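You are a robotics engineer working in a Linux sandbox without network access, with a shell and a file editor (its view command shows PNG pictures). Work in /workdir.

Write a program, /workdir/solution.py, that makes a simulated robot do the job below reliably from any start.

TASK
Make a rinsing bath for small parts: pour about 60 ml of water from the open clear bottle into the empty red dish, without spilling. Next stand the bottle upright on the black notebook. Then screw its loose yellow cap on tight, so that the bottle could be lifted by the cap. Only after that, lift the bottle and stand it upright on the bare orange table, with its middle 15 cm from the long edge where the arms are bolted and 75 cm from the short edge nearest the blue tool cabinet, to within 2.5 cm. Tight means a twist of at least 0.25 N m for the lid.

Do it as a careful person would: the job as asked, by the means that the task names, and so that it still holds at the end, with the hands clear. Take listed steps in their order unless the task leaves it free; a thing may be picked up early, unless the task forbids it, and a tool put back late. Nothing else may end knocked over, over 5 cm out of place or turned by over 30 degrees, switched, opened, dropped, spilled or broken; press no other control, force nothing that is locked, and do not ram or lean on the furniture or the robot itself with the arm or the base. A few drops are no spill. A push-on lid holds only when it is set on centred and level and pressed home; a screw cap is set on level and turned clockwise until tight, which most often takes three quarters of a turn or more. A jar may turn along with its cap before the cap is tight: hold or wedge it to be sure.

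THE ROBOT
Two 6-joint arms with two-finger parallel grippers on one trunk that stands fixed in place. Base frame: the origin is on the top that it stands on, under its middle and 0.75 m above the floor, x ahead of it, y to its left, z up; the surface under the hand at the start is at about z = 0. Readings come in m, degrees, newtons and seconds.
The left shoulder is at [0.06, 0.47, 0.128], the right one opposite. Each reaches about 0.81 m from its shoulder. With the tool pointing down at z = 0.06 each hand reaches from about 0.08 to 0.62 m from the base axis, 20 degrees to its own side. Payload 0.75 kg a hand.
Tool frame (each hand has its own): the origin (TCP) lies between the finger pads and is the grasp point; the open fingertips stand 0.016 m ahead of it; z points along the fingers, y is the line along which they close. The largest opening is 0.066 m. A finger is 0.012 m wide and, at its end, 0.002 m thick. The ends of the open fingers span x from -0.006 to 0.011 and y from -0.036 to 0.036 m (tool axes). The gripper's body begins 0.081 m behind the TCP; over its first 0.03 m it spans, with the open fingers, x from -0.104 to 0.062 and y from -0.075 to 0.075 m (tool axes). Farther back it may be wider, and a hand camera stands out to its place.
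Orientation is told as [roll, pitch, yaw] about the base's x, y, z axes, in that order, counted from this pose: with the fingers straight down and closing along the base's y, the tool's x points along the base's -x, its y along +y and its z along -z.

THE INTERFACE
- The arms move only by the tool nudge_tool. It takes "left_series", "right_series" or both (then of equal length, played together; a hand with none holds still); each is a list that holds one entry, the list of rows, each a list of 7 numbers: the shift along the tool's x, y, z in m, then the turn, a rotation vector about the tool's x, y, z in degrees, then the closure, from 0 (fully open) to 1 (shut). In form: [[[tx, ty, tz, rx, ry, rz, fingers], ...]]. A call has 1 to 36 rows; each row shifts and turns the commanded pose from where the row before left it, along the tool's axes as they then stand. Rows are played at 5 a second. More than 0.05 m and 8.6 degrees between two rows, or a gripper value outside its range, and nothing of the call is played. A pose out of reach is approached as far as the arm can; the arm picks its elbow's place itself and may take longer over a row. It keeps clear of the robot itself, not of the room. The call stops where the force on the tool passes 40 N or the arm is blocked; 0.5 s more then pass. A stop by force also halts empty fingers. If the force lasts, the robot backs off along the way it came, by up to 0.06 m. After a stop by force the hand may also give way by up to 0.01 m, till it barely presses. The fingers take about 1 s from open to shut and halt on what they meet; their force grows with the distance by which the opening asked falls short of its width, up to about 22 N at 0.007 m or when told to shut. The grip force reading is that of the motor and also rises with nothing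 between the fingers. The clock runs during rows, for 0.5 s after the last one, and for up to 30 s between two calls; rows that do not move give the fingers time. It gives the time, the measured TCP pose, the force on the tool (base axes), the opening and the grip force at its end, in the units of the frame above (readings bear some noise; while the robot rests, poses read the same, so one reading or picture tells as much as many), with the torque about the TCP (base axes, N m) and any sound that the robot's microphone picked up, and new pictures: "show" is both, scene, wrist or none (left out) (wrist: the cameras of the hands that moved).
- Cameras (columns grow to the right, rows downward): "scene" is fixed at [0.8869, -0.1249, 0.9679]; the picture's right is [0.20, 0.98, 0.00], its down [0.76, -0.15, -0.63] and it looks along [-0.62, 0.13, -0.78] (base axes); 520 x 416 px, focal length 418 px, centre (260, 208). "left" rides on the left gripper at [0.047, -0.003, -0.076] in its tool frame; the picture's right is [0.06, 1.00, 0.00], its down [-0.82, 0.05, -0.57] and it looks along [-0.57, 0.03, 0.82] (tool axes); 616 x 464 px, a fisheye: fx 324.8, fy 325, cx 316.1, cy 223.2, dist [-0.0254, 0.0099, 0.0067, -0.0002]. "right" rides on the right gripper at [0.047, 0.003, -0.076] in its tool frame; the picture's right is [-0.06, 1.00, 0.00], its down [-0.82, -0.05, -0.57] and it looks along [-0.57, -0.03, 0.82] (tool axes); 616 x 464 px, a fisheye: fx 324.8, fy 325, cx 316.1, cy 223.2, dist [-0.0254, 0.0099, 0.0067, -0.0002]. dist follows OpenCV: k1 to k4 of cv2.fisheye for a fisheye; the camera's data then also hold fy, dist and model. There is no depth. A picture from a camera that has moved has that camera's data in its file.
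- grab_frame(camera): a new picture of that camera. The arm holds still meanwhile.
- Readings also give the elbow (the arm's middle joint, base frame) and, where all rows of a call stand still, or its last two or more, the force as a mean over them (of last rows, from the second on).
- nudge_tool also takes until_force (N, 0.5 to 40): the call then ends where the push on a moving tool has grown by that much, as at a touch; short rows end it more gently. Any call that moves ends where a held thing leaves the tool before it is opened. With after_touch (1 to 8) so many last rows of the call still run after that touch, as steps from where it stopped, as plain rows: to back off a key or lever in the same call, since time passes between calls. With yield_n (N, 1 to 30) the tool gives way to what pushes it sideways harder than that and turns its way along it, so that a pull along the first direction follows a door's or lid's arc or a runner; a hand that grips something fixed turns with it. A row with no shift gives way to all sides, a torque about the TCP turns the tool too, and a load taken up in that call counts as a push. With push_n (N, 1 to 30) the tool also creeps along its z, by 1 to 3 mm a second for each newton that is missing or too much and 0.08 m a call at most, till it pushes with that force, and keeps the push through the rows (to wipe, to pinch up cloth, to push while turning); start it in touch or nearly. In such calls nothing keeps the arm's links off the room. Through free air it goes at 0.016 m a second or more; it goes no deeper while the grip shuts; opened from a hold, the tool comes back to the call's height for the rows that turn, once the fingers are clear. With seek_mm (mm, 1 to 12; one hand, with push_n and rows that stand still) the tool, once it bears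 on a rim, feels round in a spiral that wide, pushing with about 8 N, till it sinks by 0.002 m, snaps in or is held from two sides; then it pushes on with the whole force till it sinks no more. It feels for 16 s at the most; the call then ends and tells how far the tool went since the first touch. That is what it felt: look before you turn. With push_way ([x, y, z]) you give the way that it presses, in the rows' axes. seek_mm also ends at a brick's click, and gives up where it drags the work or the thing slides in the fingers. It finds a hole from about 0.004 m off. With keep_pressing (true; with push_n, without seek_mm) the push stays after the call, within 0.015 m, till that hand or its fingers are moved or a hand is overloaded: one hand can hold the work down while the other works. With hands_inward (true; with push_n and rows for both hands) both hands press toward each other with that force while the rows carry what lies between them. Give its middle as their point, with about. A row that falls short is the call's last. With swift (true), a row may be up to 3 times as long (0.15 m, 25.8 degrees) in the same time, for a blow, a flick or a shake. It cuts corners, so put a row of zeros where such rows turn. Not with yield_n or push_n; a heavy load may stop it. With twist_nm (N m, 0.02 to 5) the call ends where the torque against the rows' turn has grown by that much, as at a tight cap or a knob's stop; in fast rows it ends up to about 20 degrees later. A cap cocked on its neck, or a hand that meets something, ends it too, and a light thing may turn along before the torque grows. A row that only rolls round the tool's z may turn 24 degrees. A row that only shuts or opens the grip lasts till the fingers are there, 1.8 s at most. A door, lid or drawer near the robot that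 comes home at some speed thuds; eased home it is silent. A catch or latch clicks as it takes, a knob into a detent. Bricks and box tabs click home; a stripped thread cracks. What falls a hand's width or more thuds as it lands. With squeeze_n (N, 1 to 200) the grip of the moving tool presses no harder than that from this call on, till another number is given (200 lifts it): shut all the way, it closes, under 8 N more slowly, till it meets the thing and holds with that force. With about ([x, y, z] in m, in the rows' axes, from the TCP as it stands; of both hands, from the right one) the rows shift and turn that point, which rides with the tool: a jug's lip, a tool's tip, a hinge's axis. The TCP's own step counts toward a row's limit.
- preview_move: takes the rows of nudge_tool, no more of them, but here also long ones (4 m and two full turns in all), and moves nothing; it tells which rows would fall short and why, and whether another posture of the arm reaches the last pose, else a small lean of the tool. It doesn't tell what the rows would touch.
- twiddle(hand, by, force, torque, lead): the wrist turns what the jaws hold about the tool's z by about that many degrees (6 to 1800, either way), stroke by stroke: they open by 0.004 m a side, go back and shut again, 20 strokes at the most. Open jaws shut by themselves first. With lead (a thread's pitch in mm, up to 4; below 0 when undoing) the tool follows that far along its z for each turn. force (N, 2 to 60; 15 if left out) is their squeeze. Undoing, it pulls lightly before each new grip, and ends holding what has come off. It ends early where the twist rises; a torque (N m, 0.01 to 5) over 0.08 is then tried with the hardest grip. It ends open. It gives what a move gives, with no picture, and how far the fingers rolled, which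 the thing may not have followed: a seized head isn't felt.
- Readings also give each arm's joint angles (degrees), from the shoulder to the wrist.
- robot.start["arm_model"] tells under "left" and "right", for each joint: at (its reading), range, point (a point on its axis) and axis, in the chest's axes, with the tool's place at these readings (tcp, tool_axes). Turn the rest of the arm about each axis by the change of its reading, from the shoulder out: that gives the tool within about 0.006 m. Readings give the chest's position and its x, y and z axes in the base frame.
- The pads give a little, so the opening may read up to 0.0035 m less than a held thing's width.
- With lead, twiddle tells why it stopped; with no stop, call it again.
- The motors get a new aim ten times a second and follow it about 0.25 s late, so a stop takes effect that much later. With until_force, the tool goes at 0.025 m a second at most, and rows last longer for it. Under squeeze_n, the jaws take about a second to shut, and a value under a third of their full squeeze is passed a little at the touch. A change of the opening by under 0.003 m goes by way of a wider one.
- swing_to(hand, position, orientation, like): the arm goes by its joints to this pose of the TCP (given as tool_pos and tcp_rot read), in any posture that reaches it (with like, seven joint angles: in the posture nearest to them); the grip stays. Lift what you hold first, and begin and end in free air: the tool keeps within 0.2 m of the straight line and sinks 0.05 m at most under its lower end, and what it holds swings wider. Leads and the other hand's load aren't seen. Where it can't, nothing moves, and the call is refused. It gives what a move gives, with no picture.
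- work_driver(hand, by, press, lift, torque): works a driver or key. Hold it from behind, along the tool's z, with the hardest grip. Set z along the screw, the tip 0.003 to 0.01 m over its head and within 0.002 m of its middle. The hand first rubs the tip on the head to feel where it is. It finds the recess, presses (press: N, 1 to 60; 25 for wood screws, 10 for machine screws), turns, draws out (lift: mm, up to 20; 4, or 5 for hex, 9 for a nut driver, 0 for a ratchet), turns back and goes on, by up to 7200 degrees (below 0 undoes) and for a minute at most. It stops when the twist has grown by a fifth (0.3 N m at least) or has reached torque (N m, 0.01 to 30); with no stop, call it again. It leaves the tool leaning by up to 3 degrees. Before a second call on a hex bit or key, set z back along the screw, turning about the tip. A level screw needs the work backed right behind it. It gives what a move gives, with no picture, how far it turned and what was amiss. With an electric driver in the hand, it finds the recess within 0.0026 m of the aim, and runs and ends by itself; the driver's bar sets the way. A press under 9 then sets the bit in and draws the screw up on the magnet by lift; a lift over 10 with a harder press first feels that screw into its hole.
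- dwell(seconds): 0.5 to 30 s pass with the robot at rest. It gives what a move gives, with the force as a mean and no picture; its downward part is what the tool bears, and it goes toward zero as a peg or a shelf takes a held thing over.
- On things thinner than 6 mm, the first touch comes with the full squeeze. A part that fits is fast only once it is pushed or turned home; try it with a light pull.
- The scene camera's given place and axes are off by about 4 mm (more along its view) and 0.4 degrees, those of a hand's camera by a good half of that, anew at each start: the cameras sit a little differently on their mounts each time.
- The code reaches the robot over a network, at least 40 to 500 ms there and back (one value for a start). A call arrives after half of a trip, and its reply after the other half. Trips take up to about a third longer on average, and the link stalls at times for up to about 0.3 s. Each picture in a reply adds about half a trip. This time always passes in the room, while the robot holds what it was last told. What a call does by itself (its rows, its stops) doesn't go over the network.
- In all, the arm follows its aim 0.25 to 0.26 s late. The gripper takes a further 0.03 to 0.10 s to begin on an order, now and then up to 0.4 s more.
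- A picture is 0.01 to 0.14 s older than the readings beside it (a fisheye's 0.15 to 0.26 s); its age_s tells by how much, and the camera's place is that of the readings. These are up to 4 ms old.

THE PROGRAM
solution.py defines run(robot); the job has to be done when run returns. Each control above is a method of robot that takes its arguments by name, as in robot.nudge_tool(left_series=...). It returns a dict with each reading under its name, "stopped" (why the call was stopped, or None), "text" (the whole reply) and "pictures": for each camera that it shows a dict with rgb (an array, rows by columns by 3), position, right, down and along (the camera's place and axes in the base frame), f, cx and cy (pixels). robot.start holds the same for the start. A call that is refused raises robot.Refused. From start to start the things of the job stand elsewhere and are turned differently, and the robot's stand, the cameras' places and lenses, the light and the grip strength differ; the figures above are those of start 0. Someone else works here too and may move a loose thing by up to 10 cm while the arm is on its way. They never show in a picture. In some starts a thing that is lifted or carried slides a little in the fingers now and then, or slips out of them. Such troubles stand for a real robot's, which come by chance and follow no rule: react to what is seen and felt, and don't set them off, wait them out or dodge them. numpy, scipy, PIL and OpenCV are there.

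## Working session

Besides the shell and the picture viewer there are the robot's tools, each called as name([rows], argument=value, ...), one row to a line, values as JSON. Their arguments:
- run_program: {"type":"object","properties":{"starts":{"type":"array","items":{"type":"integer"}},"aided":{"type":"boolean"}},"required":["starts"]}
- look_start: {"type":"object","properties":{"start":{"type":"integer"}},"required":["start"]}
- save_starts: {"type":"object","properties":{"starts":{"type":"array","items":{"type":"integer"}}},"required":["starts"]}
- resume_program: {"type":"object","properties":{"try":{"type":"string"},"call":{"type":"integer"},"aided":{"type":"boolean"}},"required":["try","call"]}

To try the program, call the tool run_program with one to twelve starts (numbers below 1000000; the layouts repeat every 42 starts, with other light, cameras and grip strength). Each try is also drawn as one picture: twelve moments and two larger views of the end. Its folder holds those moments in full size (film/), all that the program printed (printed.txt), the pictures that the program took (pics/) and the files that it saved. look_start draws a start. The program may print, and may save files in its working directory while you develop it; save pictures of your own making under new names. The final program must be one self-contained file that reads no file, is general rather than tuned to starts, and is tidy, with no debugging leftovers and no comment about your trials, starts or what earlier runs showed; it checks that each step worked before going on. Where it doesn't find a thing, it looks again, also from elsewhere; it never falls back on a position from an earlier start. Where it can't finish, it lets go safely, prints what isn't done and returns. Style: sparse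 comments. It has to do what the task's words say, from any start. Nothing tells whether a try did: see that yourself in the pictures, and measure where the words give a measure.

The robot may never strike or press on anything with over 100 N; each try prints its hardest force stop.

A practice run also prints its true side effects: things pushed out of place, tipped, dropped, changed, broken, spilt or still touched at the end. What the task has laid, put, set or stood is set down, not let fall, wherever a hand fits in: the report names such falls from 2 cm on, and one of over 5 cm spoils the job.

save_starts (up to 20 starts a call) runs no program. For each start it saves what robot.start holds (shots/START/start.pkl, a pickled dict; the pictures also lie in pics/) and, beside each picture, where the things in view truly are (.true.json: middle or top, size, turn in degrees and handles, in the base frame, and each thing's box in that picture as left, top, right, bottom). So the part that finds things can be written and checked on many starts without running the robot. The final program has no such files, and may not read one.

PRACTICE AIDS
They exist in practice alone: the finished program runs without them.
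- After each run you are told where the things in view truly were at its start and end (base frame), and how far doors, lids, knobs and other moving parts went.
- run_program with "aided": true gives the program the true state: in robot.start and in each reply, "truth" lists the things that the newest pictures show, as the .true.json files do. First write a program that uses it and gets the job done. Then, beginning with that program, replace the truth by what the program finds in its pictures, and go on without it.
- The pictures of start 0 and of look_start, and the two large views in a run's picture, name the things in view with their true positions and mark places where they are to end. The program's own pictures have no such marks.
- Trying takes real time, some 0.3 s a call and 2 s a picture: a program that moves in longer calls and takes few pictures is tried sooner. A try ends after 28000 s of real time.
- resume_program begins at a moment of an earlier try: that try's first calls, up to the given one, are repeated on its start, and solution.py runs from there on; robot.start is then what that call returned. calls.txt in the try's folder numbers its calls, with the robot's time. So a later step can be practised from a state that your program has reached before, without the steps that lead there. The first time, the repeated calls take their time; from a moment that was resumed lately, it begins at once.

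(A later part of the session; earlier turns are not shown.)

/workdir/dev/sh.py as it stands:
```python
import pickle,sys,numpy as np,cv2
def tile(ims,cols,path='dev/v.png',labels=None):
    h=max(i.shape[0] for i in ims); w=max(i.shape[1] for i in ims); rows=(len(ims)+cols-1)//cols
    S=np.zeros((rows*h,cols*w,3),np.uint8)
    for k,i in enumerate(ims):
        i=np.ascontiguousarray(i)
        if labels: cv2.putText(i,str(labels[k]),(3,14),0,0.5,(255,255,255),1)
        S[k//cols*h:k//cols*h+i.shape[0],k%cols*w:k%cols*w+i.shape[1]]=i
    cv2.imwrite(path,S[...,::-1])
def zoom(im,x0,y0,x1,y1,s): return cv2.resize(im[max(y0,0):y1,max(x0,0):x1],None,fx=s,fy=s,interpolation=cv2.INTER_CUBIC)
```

run_program(starts=[200,201,202,203,204,205,206,207,208,209,210,211])

```text
start 200: the program ran to its end; ended at 510 s after 328 calls; force stops 0; side effects: none; picture: runs/044_start200/film.png
truly, at the start (base frame, m): water bottle middle [0.072, -0.136, 0.107], turned -141.0 degrees; red parts dish middle [0.18, -0.307, 0.023], turned -90.0 degrees; notebook middle [0.419, -0.362, 0.013], turned -85.0 degrees; table front strip top [-0.01, 0.2, 0.0], turned -90.0 degrees; front port wheel middle [0.405, 0.426, 0.144], turned to -0.0 degrees (shut 0.0, open 360.0); mouse cord middle [0.337, 0.5, 0.006]; mouse scroll wheel middle [0.315, 0.294, 0.025], turned to 0.0 degrees (shut 0.0, open 360.0); computer mouse middle [0.307, 0.263, 0.019], turned -106.0 degrees; pliers middle [0.24, -0.628, 0.008], turned -10.0 degrees; small cutting mat middle [0.44, -0.226, 0.005], turned -89.0 degrees; rear port wheel middle [0.354, -0.04, 0.178], turned to -0.0 degrees (shut 0.0, open 360.0); marker pen middle [0.22, -0.705, 0.009], turned -6.0 degrees;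 lid middle [0.03, -0.25, 0.007], turned -90.0 degrees; spool half middle [0.481, 0.235, 0.015], turned -90.0 degrees; pendant reverse key middle [0.256, 0.791, 0.033], slid to -0.0 (shut 0.0, open 0.002); battery pack middle [0.42, -0.72, 0.024], turned -80.0 degrees
truly, at the end (base frame, m): water bottle middle [0.006, -0.211, 0.107], turned 125.0 degrees; red parts dish middle [0.18, -0.307, 0.023], turned -90.0 degrees; notebook middle [0.419, -0.362, 0.013], turned -86.0 degrees; table front strip top [-0.01, 0.2, 0.0], turned -90.0 degrees; front port wheel middle [0.405, 0.426, 0.144], turned to -0.0 degrees (shut 0.0, open 360.0); mouse cord middle [0.337, 0.5, 0.006]; lid middle [0.006, -0.211, 0.21], turned 73.0 degrees; computer mouse middle [0.307, 0.263, 0.019], turned -106.0 degrees; pliers middle [0.24, -0.628, 0.008], turned -10.0 degrees; small cutting mat middle [0.44, -0.226, 0.005], turned -89.0 degrees; rear port wheel middle [0.354, -0.04, 0.178], turned to -0.0 degrees (shut 0.0, open 360.0); marker pen middle [0.22, -0.705, 0.009], turned -6.0 degrees; battery pack middle [0.42, -0.72, 0.024], turned -80.0 degrees; spool half middle [0.481, 0.235, 0.015], turned -90.0 degrees; short cross screwdriver middle [0.646, -0.477, 0.017], turned -2.0 degrees; medium flat screwdriver middle [0.66, -0.507, 0.017], turned -2.0 degrees
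truly, parts that move: front port wheel turns from 0 (shut) to 360 (open) degrees: -0 at the start, -0 to -0 on the way, -0 at the end; mouse scroll wheel turns from 0 (shut) to 360 (open) degrees: 0 at the start, 0 to 0 on the way, 0 at the end; rear port wheel turns from 0 (shut) to 360 (open) degrees: -0 at the start, -0 to -0 on the way, -0 at the end; pendant reverse key slides from 0 (shut) to 2 (open) mm: -0 at the start, -0 to -0 on the way, -0 at the end; red stop button slides from 0 (shut) to 6 (open) mm: 0 at the start, 0 to 0 on the way, 0 at the end; drill chuck turns from 0 (shut) to 360 (open) degrees: -0 at the start, -0 to -0 on the way, -0 at the end; battery isolator knob turns from 0 (shut) to 90 (open) degrees: 90 at the start, 90 to 90 on the way, 90 at the end

start 201: the program ran to its end; ended at 497 s after 315 calls; force stops 0; side effects: none; picture: runs/044_start201/film.png
truly, at the start (base frame, m): water bottle middle [0.138, -0.159, 0.107], turned 76.0 degrees; red parts dish middle [0.281, -0.278, 0.023], turned -96.0 degrees; notebook middle [0.467, -0.273, 0.013], turned -59.0 degrees; table front strip top [0.04, 0.15, 0.0], turned -90.0 degrees; front port wheel middle [0.455, 0.376, 0.144], turned to -0.0 degrees (shut 0.0, open 360.0); mouse cord middle [0.387, 0.45, 0.006]; mouse scroll wheel middle [0.365, 0.244, 0.025], turned to 0.0 degrees (shut 0.0, open 360.0); pliers middle [0.289, -0.678, 0.008], turned -10.0 degrees; pendant reverse key middle [0.306, 0.741, 0.033], slid to -0.0 (shut 0.0, open 0.002); rear port wheel middle [0.404, -0.09, 0.178], turned to -0.0 degrees (shut 0.0, open 360.0); computer mouse middle [0.357, 0.213, 0.019], turned -106.0 degrees; small cutting mat middle [0.49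, -0.276, 0.005], turned -89.0 degrees; pendant power knob middle [0.259, 0.764, 0.037], turned to 0.0 degrees (shut 0.0, open 90.0); pendant spin key middle [0.302, 0.77, 0.033], slid to -0.0 (shut 0.0, open 0.002); radio pendant middle [0.327, 0.774, 0.015], turned -82.0 degrees
truly, at the end (base frame, m): water bottle middle [0.053, -0.257, 0.107], turned -3.0 degrees; red parts dish middle [0.281, -0.278, 0.023], turned -96.0 degrees; notebook middle [0.467, -0.272, 0.013], turned -59.0 degrees; table front strip top [0.04, 0.15, 0.0], turned -90.0 degrees; front port wheel middle [0.455, 0.376, 0.144], turned to -0.0 degrees (shut 0.0, open 360.0); mouse cord middle [0.387, 0.45, 0.006]; lid middle [0.053, -0.257, 0.21], turned 91.0 degrees; pliers middle [0.289, -0.678, 0.008], turned -10.0 degrees; rear port wheel middle [0.404, -0.09, 0.178], turned to -0.0 degrees (shut 0.0, open 360.0); small cutting mat middle [0.49, -0.276, 0.005], turned -89.0 degrees; computer mouse middle [0.357, 0.213, 0.019], turned -106.0 degrees; marker pen middle [0.27, -0.755, 0.009], turned -6.0 degrees
truly, parts that move: front port wheel turns from 0 (shut) to 360 (open) degrees: -0 at the start, -0 to -0 on the way, -0 at the end; mouse scroll wheel turns from 0 (shut) to 360 (open) degrees: 0 at the start, 0 to 0 on the way, 0 at the end; pendant reverse key slides from 0 (shut) to 2 (open) mm: -0 at the start, -0 to -0 on the way, -0 at the end; rear port wheel turns from 0 (shut) to 360 (open) degrees: -0 at the start, -0 to -0 on the way, -0 at the end; pendant power knob turns from 0 (shut) to 90 (open) degrees: 0 at the start, 0 to 0 on the way, 0 at the end; pendant spin key slides from 0 (shut) to 2 (open) mm: -0 at the start, -0 to -0 on the way, -0 at the end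; drill chuck turns from 0 (shut) to 360 (open) degrees: -0 at the start, -0 to -0 on the way, -0 at the end; battery isolator knob turns from 0 (shut) to 90 (open) degrees: 90 at the start, 90 to 90 on the way, 90 at the end

start 202: the program ran to its end; ended at 458 s after 325 calls; force stops 0; side effects: none; picture: runs/044_start202/film.png
truly, at the start (base frame, m): water bottle middle [0.106, -0.176, 0.107], turned 170.0 degrees; red parts dish middle [0.245, -0.39, 0.023], turned -90.0 degrees; notebook middle [0.413, -0.283, 0.013], turned -130.0 degrees; front port wheel middle [0.455, 0.376, 0.144], turned to -0.0 degrees (shut 0.0, open 360.0); mouse cord middle [0.387, 0.45, 0.006]; rear port wheel middle [0.404, -0.09, 0.178], turned to -0.0 degrees (shut 0.0, open 360.0); small cutting mat middle [0.49, -0.276, 0.005], turned -89.0 degrees; mouse scroll wheel middle [0.365, 0.244, 0.025], turned to 0.0 degrees (shut 0.0, open 360.0); pendant reverse key middle [0.306, 0.741, 0.033], slid to -0.0 (shut 0.0, open 0.002); computer mouse middle [0.357, 0.213, 0.019], turned -106.0 degrees; lid middle [0.08, -0.3, 0.007], turned -90.0 degrees; pendant power knob middle [0.259, 0.764, 0.037], turned to 0.0 degrees (shut 0.0, open 90.0); pendant spin key middle [0.302, 0.77, 0.033], slid to -0.0 (shut 0.0, open 0.002); pliers middle [0.289, -0.678, 0.008], turned -10.0 degrees; radio pendant middle [0.327, 0.774, 0.015], turned -82.0 degrees; pendant forward key middle [0.298, 0.8, 0.033], slid to -0.0 (shut 0.0, open 0.002)
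truly, at the end (base frame, m): water bottle middle [0.051, -0.256, 0.107], turned 101.0 degrees; red parts dish middle [0.245, -0.39, 0.023], turned -90.0 degrees; notebook middle [0.414, -0.282, 0.013], turned -131.0 degrees; front port wheel middle [0.455, 0.376, 0.144], turned to -0.0 degrees (shut 0.0, open 360.0); lid middle [0.051, -0.256, 0.21], turned 101.0 degrees; mouse cord middle [0.387, 0.45, 0.006]; rear port wheel middle [0.404, -0.09, 0.178], turned to -0.0 degrees (shut 0.0, open 360.0); small cutting mat middle [0.49, -0.276, 0.005], turned -89.0 degrees; computer mouse middle [0.357, 0.213, 0.019], turned -106.0 degrees; pliers middle [0.289, -0.678, 0.008], turned -10.0 degrees; large cutting mat middle [0.625, -0.259, 0.002], turned -89.0 degrees
truly, parts that move: front port wheel turns from 0 (shut) to 360 (open) degrees: -0 at the start, -0 to -0 on the way, -0 at the end; rear port wheel turns from 0 (shut) to 360 (open) degrees: -0 at the start, -0 to -0 on the way, -0 at the end; mouse scroll wheel turns from 0 (shut) to 360 (open) degrees: 0 at the start, 0 to 0 on the way, 0 at the end; pendant reverse key slides from 0 (shut) to 2 (open) mm: -0 at the start, -0 to -0 on the way, -0 at the end; pendant power knob turns from 0 (shut) to 90 (open) degrees: 0 at the start, 0 to 0 on the way, 0 at the end; pendant spin key slides from 0 (shut) to 2 (open) mm: -0 at the start, -0 to -0 on the way, -0 at the end; pendant forward key slides from 0 (shut) to 2 (open) mm: -0 at the start, -0 to -0 on the way, -0 at the end; battery isolator knob turns from 0 (shut) to 90 (open) degrees: 90 at the start, 90 to 90 on the way, 90 at the end

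start 203: the program ran to its end; ended at 510 s after 328 calls; force stops 0; side effects: none; picture: runs/044_start203/film.png
truly, at the start (base frame, m): water bottle middle [0.129, -0.097, 0.107], turned 104.0 degrees; red parts dish middle [0.23, -0.358, 0.023], turned -90.0 degrees; notebook middle [0.48, -0.272, 0.013], turned 99.0 degrees; table front strip top [0.04, 0.15, 0.0], turned -90.0 degrees; front port wheel middle [0.455, 0.376, 0.144], turned to -0.0 degrees (shut 0.0, open 360.0); rear port wheel middle [0.404, -0.09, 0.178], turned to -0.0 degrees (shut 0.0, open 360.0); mouse cord middle [0.387, 0.45, 0.006]; mouse scroll wheel middle [0.365, 0.244, 0.025], turned to 0.0 degrees (shut 0.0, open 360.0); small cutting mat middle [0.49, -0.276, 0.005], turned -89.0 degrees; lid middle [0.08, -0.3, 0.007], turned -90.0 degrees; pendant reverse key middle [0.306, 0.741, 0.033], slid to -0.0 (shut 0.0, open 0.002); computer mouse middle [0.357, 0.213, 0.019], turned -106.0 degrees; pendant power knob middle [0.259, 0.764, 0.037], turned to 0.0 degrees (shut 0.0, open 90.0); pendant spin key middle [0.302, 0.77, 0.033], slid to -0.0 (shut 0.0, open 0.002)
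truly, at the end (base frame, m): water bottle middle [0.052, -0.257, 0.107], turned 39.0 degrees; red parts dish middle [0.23, -0.357, 0.023], turned -90.0 degrees; notebook middle [0.481, -0.272, 0.013], turned 99.0 degrees; table front strip top [0.04, 0.15, 0.0], turned -90.0 degrees; lid middle [0.052, -0.257, 0.21], turned 84.0 degrees; front port wheel middle [0.455, 0.376, 0.144], turned to -0.0 degrees (shut 0.0, open 360.0); rear port wheel middle [0.404, -0.09, 0.178], turned to -0.0 degrees (shut 0.0, open 360.0); mouse cord middle [0.387, 0.45, 0.006]; small cutting mat middle [0.49, -0.276, 0.005], turned -89.0 degrees; pendant reverse key middle [0.306, 0.741, 0.033], slid to -0.0 (shut 0.0, open 0.002); computer mouse middle [0.357, 0.213, 0.019], turned -106.0 degrees; pendant power knob middle [0.259, 0.764, 0.037], turned to 0.0 degrees (shut 0.0, open 90.0); pendant spin key middle [0.302, 0.77, 0.033], slid to -0.0 (shut 0.0, open 0.002)
truly, parts that move: front port wheel turns from 0 (shut) to 360 (open) degrees: -0 at the start, -0 to -0 on the way, -0 at the end; rear port wheel turns from 0 (shut) to 360 (open) degrees: -0 at the start, -0 to -0 on the way, -0 at the end; mouse scroll wheel turns from 0 (shut) to 360 (open) degrees: 0 at the start, 0 to 0 on the way, 0 at the end; pendant reverse key slides from 0 (shut) to 2 (open) mm: -0 at the start, -0 to -0 on the way, -0 at the end; pendant power knob turns from 0 (shut) to 90 (open) degrees: 0 at the start, 0 to 0 on the way, 0 at the end; pendant spin key slides from 0 (shut) to 2 (open) mm: -0 at the start, -0 to -0 on the way, -0 at the end; battery isolator knob turns from 0 (shut) to 90 (open) degrees: 90 at the start, 90 to 90 on the way, 90 at the end; red stop button slides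 from 0 (shut) to 6 (open) mm: 0 at the start, 0 to 0 on the way, 0 at the end

start 204: the program ran to its end; ended at 511 s after 375 calls; force stops 1, the hardest at 40 N; side effects: none; picture: runs/044_start204/film.png
truly, at the start (base frame, m): water bottle middle [0.138, -0.124, 0.107], turned 45.0 degrees; red parts dish middle [0.23, -0.308, 0.023], turned -90.0 degrees; notebook middle [0.406, -0.2, 0.013], turned 163.0 degrees; table front strip top [0.04, 0.2, 0.0], turned -90.0 degrees; front port wheel middle [0.455, 0.426, 0.144], turned to -0.0 degrees (shut 0.0, open 360.0); rear port wheel middle [0.404, -0.04, 0.178], turned to -0.0 degrees (shut 0.0, open 360.0); mouse cord middle [0.387, 0.5, 0.006]; mouse scroll wheel middle [0.366, 0.294, 0.025], turned to 0.0 degrees (shut 0.0, open 360.0); computer mouse middle [0.357, 0.263, 0.019], turned -106.0 degrees; lid middle [0.08, -0.25, 0.007], turned -90.0 degrees; small cutting mat middle [0.49, -0.226, 0.005], turned -89.0 degrees; pendant reverse key middle [0.306, 0.791, 0.033], slid to -0.0 (shut 0.0, open 0.002)
truly, at the end (base frame, m): water bottle middle [0.052, -0.206, 0.107], turned -63.0 degrees; red parts dish middle [0.23, -0.307, 0.023], turned -90.0 degrees; notebook middle [0.406, -0.199, 0.013], turned 163.0 degrees; table front strip top [0.04, 0.2, 0.0], turned -90.0 degrees; front port wheel middle [0.455, 0.426, 0.144], turned to -0.0 degrees (shut 0.0, open 360.0); lid middle [0.052, -0.206, 0.21], turned 61.0 degrees; rear port wheel middle [0.404, -0.04, 0.178], turned to -0.0 degrees (shut 0.0, open 360.0); mouse cord middle [0.387, 0.5, 0.006]; small cutting mat middle [0.49, -0.226, 0.005], turned -89.0 degrees; computer mouse middle [0.357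, 0.263, 0.019], turned -106.0 degrees
truly, parts that move: front port wheel turns from 0 (shut) to 360 (open) degrees: -0 at the start, -0 to -0 on the way, -0 at the end; rear port wheel turns from 0 (shut) to 360 (open) degrees: -0 at the start, -0 to -0 on the way, -0 at the end; mouse scroll wheel turns from 0 (shut) to 360 (open) degrees: 0 at the start, 0 to 0 on the way, 0 at the end; pendant reverse key slides from 0 (shut) to 2 (open) mm: -0 at the start, -0 to -0 on the way, -0 at the end; red stop button slides from 0 (shut) to 6 (open) mm: 0 at the start, 0 to 0 on the way, 0 at the end; battery isolator knob turns from 0 (shut) to 90 (open) degrees: 90 at the start, 90 to 90 on the way, 90 at the end

start 205: the program ran to its end; ended at 532 s after 309 calls; force stops 0; side effects: none; picture: runs/044_start205/film.png
truly, at the start (base frame, m): water bottle middle [0.04, -0.223, 0.107], turned -105.0 degrees; red parts dish middle [0.259, -0.261, 0.023], turned -8.0 degrees; notebook middle [0.466, -0.318, 0.013], turned -149.0 degrees; table front strip top [0.04, 0.15, 0.0], turned -90.0 degrees; front port wheel middle [0.455, 0.376, 0.144], turned to -0.0 degrees (shut 0.0, open 360.0); mouse cord middle [0.387, 0.45, 0.006]; rear port wheel middle [0.404, -0.09, 0.178], turned to -0.0 degrees (shut 0.0, open 360.0); small cutting mat middle [0.49, -0.276, 0.005], turned -89.0 degrees; mouse scroll wheel middle [0.365, 0.244, 0.025], turned to 0.0 degrees (shut 0.0, open 360.0); lid middle [0.08, -0.3, 0.007], turned -90.0 degrees; pendant reverse key middle [0.306, 0.741, 0.033], slid to -0.0 (shut 0.0, open 0.002); computer mouse middle [0.357, 0.213, 0.019], turned -106.0 degrees; pendant power knob middle [0.259,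 0.764, 0.037], turned to 0.0 degrees (shut 0.0, open 90.0); pendant spin key middle [0.302, 0.77, 0.033], slid to -0.0 (shut 0.0, open 0.002); radio pendant middle [0.327, 0.774, 0.015], turned -82.0 degrees; pliers middle [0.289, -0.678, 0.008], turned -10.0 degrees
truly, at the end (base frame, m): water bottle middle [0.051, -0.253, 0.107], turned 154.0 degrees; red parts dish middle [0.259, -0.261, 0.023], turned -8.0 degrees; notebook middle [0.466, -0.318, 0.013], turned -150.0 degrees; table front strip top [0.04, 0.15, 0.0], turned -90.0 degrees; front port wheel middle [0.455, 0.376, 0.144], turned to -0.0 degrees (shut 0.0, open 360.0); lid middle [0.051, -0.253, 0.21], turned 93.0 degrees; rear port wheel middle [0.404, -0.09, 0.178], turned to -0.0 degrees (shut 0.0, open 360.0); mouse cord middle [0.387, 0.45, 0.006]; small cutting mat middle [0.49, -0.276, 0.005], turned -89.0 degrees; mouse scroll wheel middle [0.365, 0.244, 0.025], turned to 0.0 degrees (shut 0.0, open 360.0); computer mouse middle [0.357, 0.213, 0.019], turned -106.0 degrees; radio pendant middle [0.327, 0.774, 0.015], turned -82.0 degrees; pliers middle [0.289, -0.678, 0.008], turned -10.0 degrees
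truly, parts that move: front port wheel turns from 0 (shut) to 360 (open) degrees: -0 at the start, -0 to -0 on the way, -0 at the end; rear port wheel turns from 0 (shut) to 360 (open) degrees: -0 at the start, -0 to -0 on the way, -0 at the end; mouse scroll wheel turns from 0 (shut) to 360 (open) degrees: 0 at the start, 0 to 0 on the way, 0 at the end; pendant reverse key slides from 0 (shut) to 2 (open) mm: -0 at the start, -0 to -0 on the way, -0 at the end; pendant power knob turns from 0 (shut) to 90 (open) degrees: 0 at the start, 0 to 0 on the way, 0 at the end; pendant spin key slides from 0 (shut) to 2 (open) mm: -0 at the start, -0 to -0 on the way, -0 at the end; pendant forward key slides from 0 (shut) to 2 (open) mm: -0 at the start, -0 to -0 on the way, -0 at the end; battery isolator knob turns from 0 (shut) to 90 (open) degrees: 90 at the start, 90 to 90 on the way, 90 at the end

start 206: the program ran to its end; ended at 485 s after 330 calls; force stops 0; side effects: none; picture: runs/044_start206/film.png
truly, at the start (base frame, m): water bottle middle [0.031, -0.188, 0.107], turned 177.0 degrees; red parts dish middle [0.23, -0.358, 0.023], turned -90.0 degrees; notebook middle [0.433, -0.386, 0.013], turned 93.0 degrees; table front strip top [0.04, 0.15, 0.0], turned -90.0 degrees; front port wheel middle [0.455, 0.376, 0.144], turned to -0.0 degrees (shut 0.0, open 360.0); mouse cord middle [0.387, 0.45, 0.006]; pliers middle [0.289, -0.678, 0.008], turned -10.0 degrees; mouse scroll wheel middle [0.365, 0.244, 0.025], turned to 0.0 degrees (shut 0.0, open 360.0); pendant reverse key middle [0.306, 0.741, 0.033], slid to -0.0 (shut 0.0, open 0.002); computer mouse middle [0.357, 0.213, 0.019], turned -106.0 degrees; marker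 pen middle [0.27, -0.755, 0.009], turned -6.0 degrees; pendant power knob middle [0.259, 0.764, 0.037], turned to 0.0 degrees (shut 0.0, open 90.0); pendant spin key middle [0.302, 0.77, 0.033], slid to -0.0 (shut 0.0, open 0.002); small cutting mat middle [0.49, -0.276, 0.005], turned -89.0 degrees; battery pack middle [0.47, -0.77, 0.024], turned -80.0 degrees; radio pendant middle [0.327, 0.774, 0.015], turned -82.0 degrees
truly, at the end (base frame, m): water bottle middle [0.057, -0.256, 0.107], turned 87.0 degrees; red parts dish middle [0.23, -0.358, 0.023], turned -90.0 degrees; notebook middle [0.434, -0.386, 0.013], turned 93.0 degrees; pliers middle [0.289, -0.678, 0.008], turned -10.0 degrees; lid middle [0.057, -0.256, 0.21], turned 86.0 degrees; marker pen middle [0.27, -0.755, 0.009], turned -6.0 degrees; computer mouse middle [0.357, 0.213, 0.019], turned -106.0 degrees; small cutting mat middle [0.49, -0.276, 0.005], turned -89.0 degrees; battery pack middle [0.47, -0.77, 0.024], turned -80.0 degrees; rear port wheel middle [0.404, -0.09, 0.178], turned to -0.0 degrees (shut 0.0, open 360.0); short cross screwdriver middle [0.696, -0.527, 0.017], turned -3.0 degrees
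truly, parts that move: front port wheel turns from 0 (shut) to 360 (open) degrees: -0 at the start, -0 to -0 on the way, -0 at the end; mouse scroll wheel turns from 0 (shut) to 360 (open) degrees: 0 at the start, 0 to 0 on the way, 0 at the end; pendant reverse key slides from 0 (shut) to 2 (open) mm: -0 at the start, -0 to -0 on the way, -0 at the end; pendant power knob turns from 0 (shut) to 90 (open) degrees: 0 at the start, 0 to 0 on the way, 0 at the end; pendant spin key slides from 0 (shut) to 2 (open) mm: -0 at the start, -0 to -0 on the way, -0 at the end; rear port wheel turns from 0 (shut) to 360 (open) degrees: -0 at the start, -0 to -0 on the way, -0 at the end; pendant forward key slides from 0 (shut) to 2 (open) mm: -0 at the start, -0 to -0 on the way, -0 at the end

start 207: the program ran to its end; ended at 467 s after 340 calls; force stops 0; side effects: none; picture: runs/044_start207/film.png
truly, at the start (base frame, m): water bottle middle [0.067, -0.1, 0.107], turned -131.0 degrees; red parts dish middle [0.23, -0.357, 0.023], turned -90.0 degrees; notebook middle [0.471, -0.398, 0.013], turned -27.0 degrees; table front strip top [0.04, 0.15, 0.0], turned -90.0 degrees; front port wheel middle [0.455, 0.376, 0.144], turned to -0.0 degrees (shut 0.0, open 360.0); rear port wheel middle [0.404, -0.09, 0.178], turned to -0.0 degrees (shut 0.0, open 360.0); mouse cord middle [0.387, 0.45, 0.006]; small cutting mat middle [0.49, -0.276, 0.005], turned -89.0 degrees; mouse scroll wheel middle [0.365, 0.244, 0.025], turned to 0.0 degrees (shut 0.0, open 360.0); lid middle [0.08, -0.3, 0.007], turned -90.0 degrees; pendant reverse key middle [0.306, 0.741, 0.033], slid to -0.0 (shut 0.0, open 0.002); computer mouse middle [0.357, 0.213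, 0.019], turned -106.0 degrees; pendant power knob middle [0.258, 0.764, 0.037], turned to 0.0 degrees (shut 0.0, open 90.0); pendant spin key middle [0.302, 0.77, 0.033], slid to -0.0 (shut 0.0, open 0.002); radio pendant middle [0.327, 0.774, 0.015], turned -82.0 degrees; pendant forward key middle [0.298, 0.8, 0.033], slid to -0.0 (shut 0.0, open 0.002)
truly, at the end (base frame, m): water bottle middle [0.048, -0.258, 0.107], turned 155.0 degrees; red parts dish middle [0.23, -0.357, 0.023], turned -90.0 degrees; notebook middle [0.471, -0.398, 0.013], turned -27.0 degrees; table front strip top [0.04, 0.15, 0.0], turned -90.0 degrees; front port wheel middle [0.455, 0.376, 0.144], turned to -0.0 degrees (shut 0.0, open 360.0); rear port wheel middle [0.404, -0.09, 0.178], turned to -0.0 degrees (shut 0.0, open 360.0); lid middle [0.048, -0.258, 0.21], turned 100.0 degrees; mouse cord middle [0.387, 0.45, 0.006]; small cutting mat middle [0.49, -0.276, 0.005], turned -89.0 degrees; mouse scroll wheel middle [0.365, 0.244, 0.025], turned to 0.0 degrees (shut 0.0, open 360.0); computer mouse middle [0.357, 0.213, 0.019], turned -106.0 degrees; radio pendant middle [0.327, 0.774, 0.015], turned -82.0 degrees; large cutting mat middle [0.625, -0.259, 0.002], turned -89.0 degrees
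truly, parts that move: front port wheel turns from 0 (shut) to 360 (open) degrees: -0 at the start, -0 to -0 on the way, -0 at the end; rear port wheel turns from 0 (shut) to 360 (open) degrees: -0 at the start, -0 to -0 on the way, -0 at the end; mouse scroll wheel turns from 0 (shut) to 360 (open) degrees: 0 at the start, 0 to 0 on the way, 0 at the end; pendant reverse key slides from 0 (shut) to 2 (open) mm: -0 at the start, -0 to -0 on the way, -0 at the end; pendant power knob turns from 0 (shut) to 90 (open) degrees: 0 at the start, 0 to 0 on the way, 0 at the end; pendant spin key slides from 0 (shut) to 2 (open) mm: -0 at the start, -0 to -0 on the way, -0 at the end; pendant forward key slides from 0 (shut) to 2 (open) mm: -0 at the start, -0 to -0 on the way, -0 at the end; drill chuck turns from 0 (shut) to 360 (open) degrees: -0 at the start, -0 to -0 on the way, -0 at the end

start 208: the program ran to its end; ended at 451 s after 307 calls; force stops 0; side effects: none; picture: runs/044_start208/film.png
truly, at the start (base frame, m): water bottle middle [0.023, -0.128, 0.107], turned -93.0 degrees; red parts dish middle [0.18, -0.307, 0.023], turned -90.0 degrees; notebook middle [0.345, -0.232, 0.013], turned -26.0 degrees; table front strip top [-0.01, 0.2, 0.0], turned -90.0 degrees; front port wheel middle [0.405, 0.426, 0.144], turned to -0.0 degrees (shut 0.0, open 360.0); mouse cord middle [0.337, 0.5, 0.006]; mouse scroll wheel middle [0.315, 0.294, 0.025], turned to 0.0 degrees (shut 0.0, open 360.0); green wire spool middle [0.522, 0.425, 0.056], turned -90.0 degrees; rear port wheel middle [0.354, -0.04, 0.178], turned to -0.0 degrees (shut 0.0, open 360.0); computer mouse middle [0.307, 0.263, 0.019], turned -106.0 degrees; small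 cutting mat middle [0.44, -0.226, 0.005], turned -89.0 degrees; lid middle [0.03, -0.25, 0.007], turned -90.0 degrees; pliers middle [0.24, -0.628, 0.008], turned -10.0 degrees; spool half middle [0.481, 0.235, 0.015], turned -90.0 degrees; pendant reverse key middle [0.256, 0.791, 0.033], slid to -0.0 (shut 0.0, open 0.002)
truly, at the end (base frame, m): water bottle middle [0.004, -0.193, 0.107], turned -169.0 degrees; red parts dish middle [0.18, -0.307, 0.023], turned -90.0 degrees; notebook middle [0.346, -0.231, 0.013], turned -26.0 degrees; table front strip top [-0.01, 0.2, 0.0], turned -90.0 degrees; front port wheel middle [0.405, 0.426, 0.144], turned to -0.0 degrees (shut 0.0, open 360.0); lid middle [0.004, -0.193, 0.21], turned 92.0 degrees; mouse cord middle [0.337, 0.5, 0.006]; mouse scroll wheel middle [0.315, 0.294, 0.025], turned to 0.0 degrees (shut 0.0, open 360.0); green wire spool middle [0.522, 0.425, 0.056], turned -90.0 degrees; computer mouse middle [0.307, 0.263, 0.019], turned -106.0 degrees; rear port wheel middle [0.354, -0.04, 0.178], turned to -0.0 degrees (shut 0.0, open 360.0); small cutting mat middle [0.44, -0.226, 0.005], turned -89.0 degrees; pliers middle [0.24, -0.628, 0.008], turned -10.0 degrees; spool half middle [0.481, 0.235, 0.015], turned -90.0 degrees; pendant reverse key middle [0.256, 0.791, 0.033], slid to -0.0 (shut 0.0, open 0.002)
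truly, parts that move: front port wheel turns from 0 (shut) to 360 (open) degrees: -0 at the start, -0 to -0 on the way, -0 at the end; mouse scroll wheel turns from 0 (shut) to 360 (open) degrees: 0 at the start, 0 to 0 on the way, 0 at the end; rear port wheel turns from 0 (shut) to 360 (open) degrees: -0 at the start, -0 to -0 on the way, -0 at the end; pendant reverse key slides from 0 (shut) to 2 (open) mm: -0 at the start, -0 to -0 on the way, -0 at the end; red stop button slides from 0 (shut) to 6 (open) mm: 0 at the start, 0 to 0 on the way, 0 at the end

start 209: the program ran to its end; ended at 493 s after 324 calls; force stops 0; side effects: none; picture: runs/044_start209/film.png
truly, at the start (base frame, m): water bottle middle [0.027, -0.15, 0.107], turned 122.0 degrees; red parts dish middle [0.199, -0.325, 0.023], turned 126.0 degrees; notebook middle [0.416, -0.258, 0.013], turned -42.0 degrees; table front strip top [-0.01, 0.2, 0.0], turned -90.0 degrees; front port wheel middle [0.405, 0.426, 0.144], turned to -0.0 degrees (shut 0.0, open 360.0); mouse cord middle [0.337, 0.5, 0.006]; mouse scroll wheel middle [0.316, 0.294, 0.025], turned to 0.0 degrees (shut 0.0, open 360.0); green wire spool middle [0.522, 0.425, 0.056], turned -90.0 degrees; computer mouse middle [0.307, 0.263, 0.019], turned -106.0 degrees; rear port wheel middle [0.354, -0.04, 0.178], turned to -0.0 degrees (shut 0.0, open 360.0); spool half middle [0.481, 0.235, 0.015], turned -90.0 degrees; pendant reverse key middle [0.256, 0.791, 0.033], slid to -0.0 (shut 0.0, open 0.002); small cutting mat middle [0.44, -0.226, 0.005], turned -89.0 degrees
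truly, at the end (base frame, m): water bottle middle [0.004, -0.207, 0.107], turned 40.0 degrees; red parts dish middle [0.199, -0.325, 0.023], turned 126.0 degrees; notebook middle [0.415, -0.258, 0.013], turned -43.0 degrees; table front strip top [-0.01, 0.2, 0.0], turned -90.0 degrees; front port wheel middle [0.405, 0.426, 0.144], turned to -0.0 degrees (shut 0.0, open 360.0); mouse cord middle [0.337, 0.5, 0.006]; green wire spool middle [0.522, 0.425, 0.056], turned -90.0 degrees; lid middle [0.004, -0.207, 0.21], turned 86.0 degrees; computer mouse middle [0.307, 0.263, 0.019], turned -106.0 degrees; rear port wheel middle [0.354, -0.04, 0.178], turned to -0.0 degrees (shut 0.0, open 360.0); small cutting mat middle [0.44, -0.226, 0.005], turned -89.0 degrees; spool half middle [0.481, 0.235, 0.015], turned -90.0 degrees; pliers middle [0.239, -0.628, 0.008], turned -10.0 degrees
truly, parts that move: front port wheel turns from 0 (shut) to 360 (open) degrees: -0 at the start, -0 to -0 on the way, -0 at the end; mouse scroll wheel turns from 0 (shut) to 360 (open) degrees: 0 at the start, 0 to 0 on the way, 0 at the end; rear port wheel turns from 0 (shut) to 360 (open) degrees: -0 at the start, -0 to -0 on the way, -0 at the end; pendant reverse key slides from 0 (shut) to 2 (open) mm: -0 at the start, -0 to -0 on the way, -0 at the end; drill chuck turns from 0 (shut) to 360 (open) degrees: -0 at the start, -0 to -0 on the way, -0 at the end; red stop button slides from 0 (shut) to 6 (open) mm: 0 at the start, 0 to 0 on the way, 0 at the end; battery isolator knob turns from 0 (shut) to 90 (open) degrees: 90 at the start, 90 to 90 on the way, 90 at the end

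start 210: the program ran to its end; ended at 564 s after 357 calls; force stops 0; side effects: none; picture: runs/044_start210/film.png
truly, at the start (base frame, m): water bottle middle [0.052, -0.217, 0.107], turned 143.0 degrees; red parts dish middle [0.252, -0.325, 0.023], turned -112.0 degrees; notebook middle [0.454, -0.299, 0.013], turned 166.0 degrees; table front strip top [0.04, 0.15, 0.0], turned -90.0 degrees; front port wheel middle [0.455, 0.376, 0.144], turned to -0.0 degrees (shut 0.0, open 360.0); mouse cord middle [0.387, 0.45, 0.006]; mouse scroll wheel middle [0.365, 0.244, 0.025], turned to 0.0 degrees (shut 0.0, open 360.0); pliers middle [0.289, -0.678, 0.008], turned -10.0 degrees; pendant reverse key middle [0.306, 0.741, 0.033], slid to -0.0 (shut 0.0, open 0.002); rear port wheel middle [0.404, -0.09, 0.178], turned to -0.0 degrees (shut 0.0, open 360.0); computer mouse middle [0.357, 0.213, 0.019], turned -106.0 degrees; lid middle [0.08, -0.3, 0.007], turned -90.0 degrees; small cutting mat middle [0.49, -0.276, 0.005], turned -89.0 degrees; pendant power knob middle [0.259, 0.764, 0.037], turned to 0.0 degrees (shut 0.0, open 90.0); pendant spin key middle [0.302, 0.77, 0.033], slid to -0.0 (shut 0.0, open 0.002); radio pendant middle [0.327, 0.774, 0.015], turned -82.0 degrees
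truly, at the end (base frame, m): water bottle middle [0.052, -0.252, 0.107], turned 33.0 degrees; red parts dish middle [0.252, -0.325, 0.023], turned -112.0 degrees; notebook middle [0.454, -0.298, 0.013], turned 166.0 degrees; table front strip top [0.04, 0.15, 0.0], turned -90.0 degrees; front port wheel middle [0.455, 0.376, 0.144], turned to -0.0 degrees (shut 0.0, open 360.0); mouse cord middle [0.387, 0.45, 0.006]; lid middle [0.052, -0.252, 0.21], turned 63.0 degrees; mouse scroll wheel middle [0.365, 0.244, 0.025], turned to 0.0 degrees (shut 0.0, open 360.0); rear port wheel middle [0.404, -0.09, 0.178], turned to -0.0 degrees (shut 0.0, open 360.0); pliers middle [0.289, -0.678, 0.008], turned -10.0 degrees; small cutting mat middle [0.49, -0.276, 0.005], turned -89.0 degrees; computer mouse middle [0.357, 0.213, 0.019], turned -106.0 degrees; radio pendant middle [0.327, 0.774, 0.015], turned -82.0 degrees; marker pen middle [0.27, -0.755, 0.009], turned -6.0 degrees
truly, parts that move: front port wheel turns from 0 (shut) to 360 (open) degrees: -0 at the start, -0 to -0 on the way, -0 at the end; mouse scroll wheel turns from 0 (shut) to 360 (open) degrees: 0 at the start, 0 to 0 on the way, 0 at the end; pendant reverse key slides from 0 (shut) to 2 (open) mm: -0 at the start, -0 to -0 on the way, -0 at the end; rear port wheel turns from 0 (shut) to 360 (open) degrees: -0 at the start, -0 to -0 on the way, -0 at the end; pendant power knob turns from 0 (shut) to 90 (open) degrees: 0 at the start, 0 to 0 on the way, 0 at the end; pendant spin key slides from 0 (shut) to 2 (open) mm: -0 at the start, -0 to -0 on the way, -0 at the end; pendant forward key slides from 0 (shut) to 2 (open) mm: -0 at the start, -0 to -0 on the way, -0 at the end; drill chuck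 turns from 0 (shut) to 360 (open) degrees: -0 at the start, -0 to -0 on the way, -0 at the end

start 211: the program ran to its end; ended at 575 s after 450 calls; force stops 0; side effects: none; picture: runs/044_start211/film.png
truly, at the start (base frame, m): water bottle middle [0.051, -0.126, 0.107], turned 157.0 degrees; red parts dish middle [0.252, -0.379, 0.023], turned -157.0 degrees; notebook middle [0.308, -0.24, 0.013], turned 180.0 degrees; table front strip top [-0.01, 0.2, 0.0], turned -90.0 degrees; front port wheel middle [0.405, 0.426, 0.144], turned to -0.0 degrees (shut 0.0, open 360.0); mouse cord middle [0.337, 0.5, 0.006]; mouse scroll wheel middle [0.316, 0.294, 0.025], turned to 0.0 degrees (shut 0.0, open 360.0); deck screw middle [0.56, 0.223, 0.347], turned -90.0 degrees; computer mouse middle [0.307, 0.263, 0.019], turned -106.0 degrees; small cutting mat middle [0.44, -0.226, 0.005], turned -89.0 degrees; rear port wheel middle [0.354, -0.04, 0.178], turned to -0.0 degrees (shut 0.0, open 360.0); pliers middle [0.239, -0.628, 0.008], turned -10.0 degrees; short cross screwdriver middle [0.646, -0.477, 0.017], turned -3.0 degrees; medium flat screwdriver middle [0.659, -0.507, 0.017], turned -3.0 degrees; pendant reverse key middle [0.256, 0.791, 0.033], slid to -0.0 (shut 0.0, open 0.002); large cutting mat middle [0.575, -0.209, 0.002], turned -89.0 degrees
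truly, at the end (base frame, m): water bottle middle [-0.007, -0.2, 0.107], turned 65.0 degrees; red parts dish middle [0.252, -0.379, 0.023], turned -157.0 degrees; notebook middle [0.309, -0.239, 0.013], turned 179.0 degrees; table front strip top [-0.01, 0.2, 0.0], turned -90.0 degrees; front port wheel middle [0.405, 0.426, 0.144], turned to -0.0 degrees (shut 0.0, open 360.0); mouse cord middle [0.337, 0.5, 0.006]; mouse scroll wheel middle [0.316, 0.294, 0.025], turned to 0.0 degrees (shut 0.0, open 360.0); deck screw middle [0.56, 0.223, 0.347], turned -90.0 degrees; computer mouse middle [0.307, 0.263, 0.019], turned -106.0 degrees; rear port wheel middle [0.354, -0.04, 0.178], turned to -0.0 degrees (shut 0.0, open 360.0); small cutting mat middle [0.44, -0.226, 0.005], turned -89.0 degrees; lid middle [-0.007, -0.2, 0.21], turned 80.0 degrees; pliers middle [0.239, -0.628, 0.008], turned -10.0 degrees; short cross screwdriver middle [0.646, -0.477, 0.017], turned -3.0 degrees; medium flat screwdriver middle [0.659, -0.507, 0.017], turned -3.0 degrees; large cutting mat middle [0.575, -0.209, 0.002], turned -89.0 degrees
truly, parts that move: front port wheel turns from 0 (shut) to 360 (open) degrees: -0 at the start, -0 to -0 on the way, -0 at the end; mouse scroll wheel turns from 0 (shut) to 360 (open) degrees: 0 at the start, 0 to 0 on the way, 0 at the end; rear port wheel turns from 0 (shut) to 360 (open) degrees: -0 at the start, -0 to -0 on the way, -0 at the end; pendant reverse key slides from 0 (shut) to 2 (open) mm: -0 at the start, -0 to -0 on the way, -0 at the end; red stop button slides from 0 (shut) to 6 (open) mm: 0 at the start, 0 to 0 on the way, 0 at the end
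```

```bash
cd /workdir; for d in runs/044_*; do echo "$d printed: [$(cat $d/printed.txt 2>/dev/null)] pics $(ls $d/pics/*.png | wc -l)"; done; ls runs/044_start200 runs/044_start200/pics | head -80; head -c 1500 runs/044_start200/calls.txt; cat dev/a3.py; cat dev/lab.py
```

```text
runs/044_start200 printed: [] pics 73
runs/044_start201 printed: [] pics 71
runs/044_start202 printed: [] pics 73
runs/044_start203 printed: [] pics 73
runs/044_start204 printed: [] pics 73
runs/044_start205 printed: [] pics 71
runs/044_start206 printed: [] pics 73
runs/044_start207 printed: [] pics 73
runs/044_start208 printed: [] pics 71
runs/044_start209 printed: [] pics 71
runs/044_start210 printed: [] pics 75
runs/044_start211 printed: [] pics 91
runs/044_start200:
calls.txt
film
film.png
pics
printed.txt
solution.py

runs/044_start200/pics:
000_left.json
000_left.png
000_right.json
000_right.png
000_scene.json
000_scene.png
002_right.json
002_right.png
006_right.json
006_right.png
008_right.json
008_right.png
011_right.json
011_right.png
013_right.json
013_right.png
016_right.json
016_right.png
018_right.json
018_right.png
020_right.json
020_right.png
023_right.json
023_right.png
025_right.json
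025_right.png
030_left.json
030_left.png
034_right.json
034_right.png
039_right.json
039_right.png
044_right.json
044_right.png
051_right.json
051_right.png
054_right.json
054_right.png
056_right.json
056_right.png
062_left.json
062_left.png
067_left.json
067_left.png
068_right.json
068_right.png
075_left.json
075_left.png
076_right.json
076_right.png
082_left.json
082_left.png
083_right.json
083_right.png
090_left.json
090_left.png
091_right.json
091_right.png
098_left.json
098_left.png
099_right.json
099_right.png
105_left.json
105_left.png
106_right.json
106_right.png
112_left.json
112_left.png
113_right.json
113_right.png
119_left.json
1 4.8 s nudge_tool
2 5.1 s grab_frame
3 10.1 s nudge_tool
4 10.3 s grab_frame
5 11.8 s nudge_tool
6 12.0 s grab_frame
7 16.7 s nudge_tool
8 16.9 s grab_frame
9 19.4 s nudge_tool
10 19.6 s grab_frame
11 23.4 s nudge_tool
12 23.6 s grab_frame
13 26.5 s nudge_tool
14 26.7 s grab_frame
15 28.1 s nudge_tool
16 28.4 s grab_frame
17 36.9 s nudge_tool
18 37.1 s grab_frame
19 39.7 s nudge_tool
20 39.9 s grab_frame
21 42.6 s nudge_tool
22 47.9 s nudge_tool
23 48.2 s grab_frame
24 53.7 s nudge_tool
25 57.2 s nudge_tool
26 57.4 s grab_frame
27 61.2 s nudge_tool
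28 62.9 s nudge_tool
29 63.8 s nudge_tool
30 64.0 s grab_frame
31 66.1 s nudge_tool
32 67.0 s nudge_tool
33 67.9 s nudge_tool
34 68.2 s grab_frame
35 70.8 s nudge_tool
36 71.7 s nudge_tool
37 72.7 s nudge_tool
38 75.6 s nudge_tool
39 77.2 s nudge_tool
40 77.4 s grab_frame
41 79.5 s nudge_tool
42 79.7 s grab_frame
43 82.6 s nudge_tool
44 82.8 s grab_frame
45 89.1 s nudge_tool
46 91.8 s nudge_tool
47 97.2 s nudge_tool
48 97.4 s grab_frame
49 99.9 s nudge_tool
50 100.9 s nudge_tool
51 103.0 s nudge_tool
52 103.2 s grab_frame
53 103.6 s grab_frame
54 106.3 s nudge_tool
55 110.1 s dwell
56 111.6 s nudge_tool
57 116.3 s dwell
58 116.5 s grab_frame
59 116.9 s grab_frame
60 119.5 s nudge_tool
61 123.2 s dwell
62 124.7 s nudge_tool
63 129.4 s dwell
64 129.7 s grab_frame
65 130.0 s grab_frame
66 132.8 s nudge_tool
67 136.5 s dwell
68 138.1 s nudge_tool
69 142.8 s dwell
70 143.1 s grab_frame
71 143.5 s grab_frame
72 146.1 s nudge_tool
73 149import sys; sys.path.insert(0,'dev')
from lab import *
import lab
ims=[];lb=[]
for d in sys.argv[1:]:
    L=[e for e in load(f'runs/{d}/log.pkl') if e['side']=='left' and e['tag']=='pour'][-5:]
    T=truth_of(load(f'runs/{d}/log.pkl')[:8]); c=np.array(T['red parts dish']['centre']); c[2]=DISH_TOP
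    plot=np.full((230,300,3),255,np.uint8)
    for k,e in enumerate(L):
        v=logview(e); rim=find_dish(v,c,0.06,0.03)
        angles = np.radians(bearing(rim[:3] - v.c) + np.linspace(-50, 50, 101))[:, None]
        z = np.arange(-0.036, -0.016, 0.0002); radius = 0.0625 + 0.26 * z
        wall = np.stack([radius * np.cos(angles), radius * np.sin(angles), z + 0 * angles], -1)
        pr=np.median(sample(v.red(), v.project(placed(rim, wall))), 0)
        cv2.polylines(plot,[np.int32(np.c_[(z+0.036)*15000,230-pr*330])],False,[(0,0,0),(0,0,255),(0,160,0),(255,0,0),(200,0,200)][k],1)
        u=v.project(rim[:3]).astype(int)
        if k>0: ims.append(cv2.resize(zoom(e['pic']['rgb'],u[0]-90,u[1]-60,u[0]+90,u[1]+78,2),(300,230))); lb.append(f'{d[9:]} {water_in(v,rim):.0f}')
    for ml in (0,20,40,60,80): x=int((ml/1e4-0.0311+0.036)*15000); plot[220:,x]=0
    ims.append(plot); lb.append('')
tile(ims,5,labels=lb)
import pickle,sys,glob,numpy as np,cv2,time
sys.path.insert(0,'/workdir/dev')
from sh import tile,zoom
exec(''.join(open(f).read() for f in sorted(glob.glob('/workdir/src/*.py'))))
def picR(pic): return Rotation.from_matrix(np.array([pic['right'],pic['down'],pic['along']],float).T).as_matrix()
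def rawview(pic,op=True): return View(pic,np.array(pic['position'],float),picR(pic))
def oldview(e,op=True):
    pic=e['pic']; d=e['d']; p=np.array(d['right_tool_pos']); R=Rotation.from_euler('xyz',d['right_tcp_rot'],degrees=True).as_matrix()@np.diag([-1.,1,-1])
    return View(pic,e['p']+e['R']@(R.T@(np.array(pic['position'])-p)),e['R']@R.T@picR(pic),d['right_width'])
def draw(v,curves,s=3,pad=15):
    uv=np.vstack([v.project(c) for c in curves]); x0,y0=np.maximum(uv.min(0).astype(int)-pad,0); x1,y1=uv.max(0).astype(int)+pad
    im=zoom(v.img.astype(np.uint8),x0,y0,x1,y1,s)
    for k,c in enumerate(curves):
        for p in (v.project(c)-[x0,y0]+0.5)*s-0.5: cv2.circle(im,(int(round(p[0])),int(round(p[1]))),1,[(0,255,0),(0,255,255),(255,255,255),(255,0,255)][k%4],-1)
    return im
def load(path):
    out=[]
    with open(path,'rb') as f:
        while True:
            try: out.append(pickle.load(f))
            except EOFError: return out
def note(*a):
    if VERB: print(*a)
VERB=False
import lab as _lab
def verbose(v=True):
    global VERB; VERB=v
class Fake:
    def __init__(s,start): s.start=start
def start_of(n): return pickle.load(open(f'/workdir/shots/{n}/start.pkl','rb'))
def logview(e): return View(e['pic'],*e['cam'],e.get('width',0.066))
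def truth_of(L): return {t['name']:t for e in L for t in (e['truth'] or [])}
```

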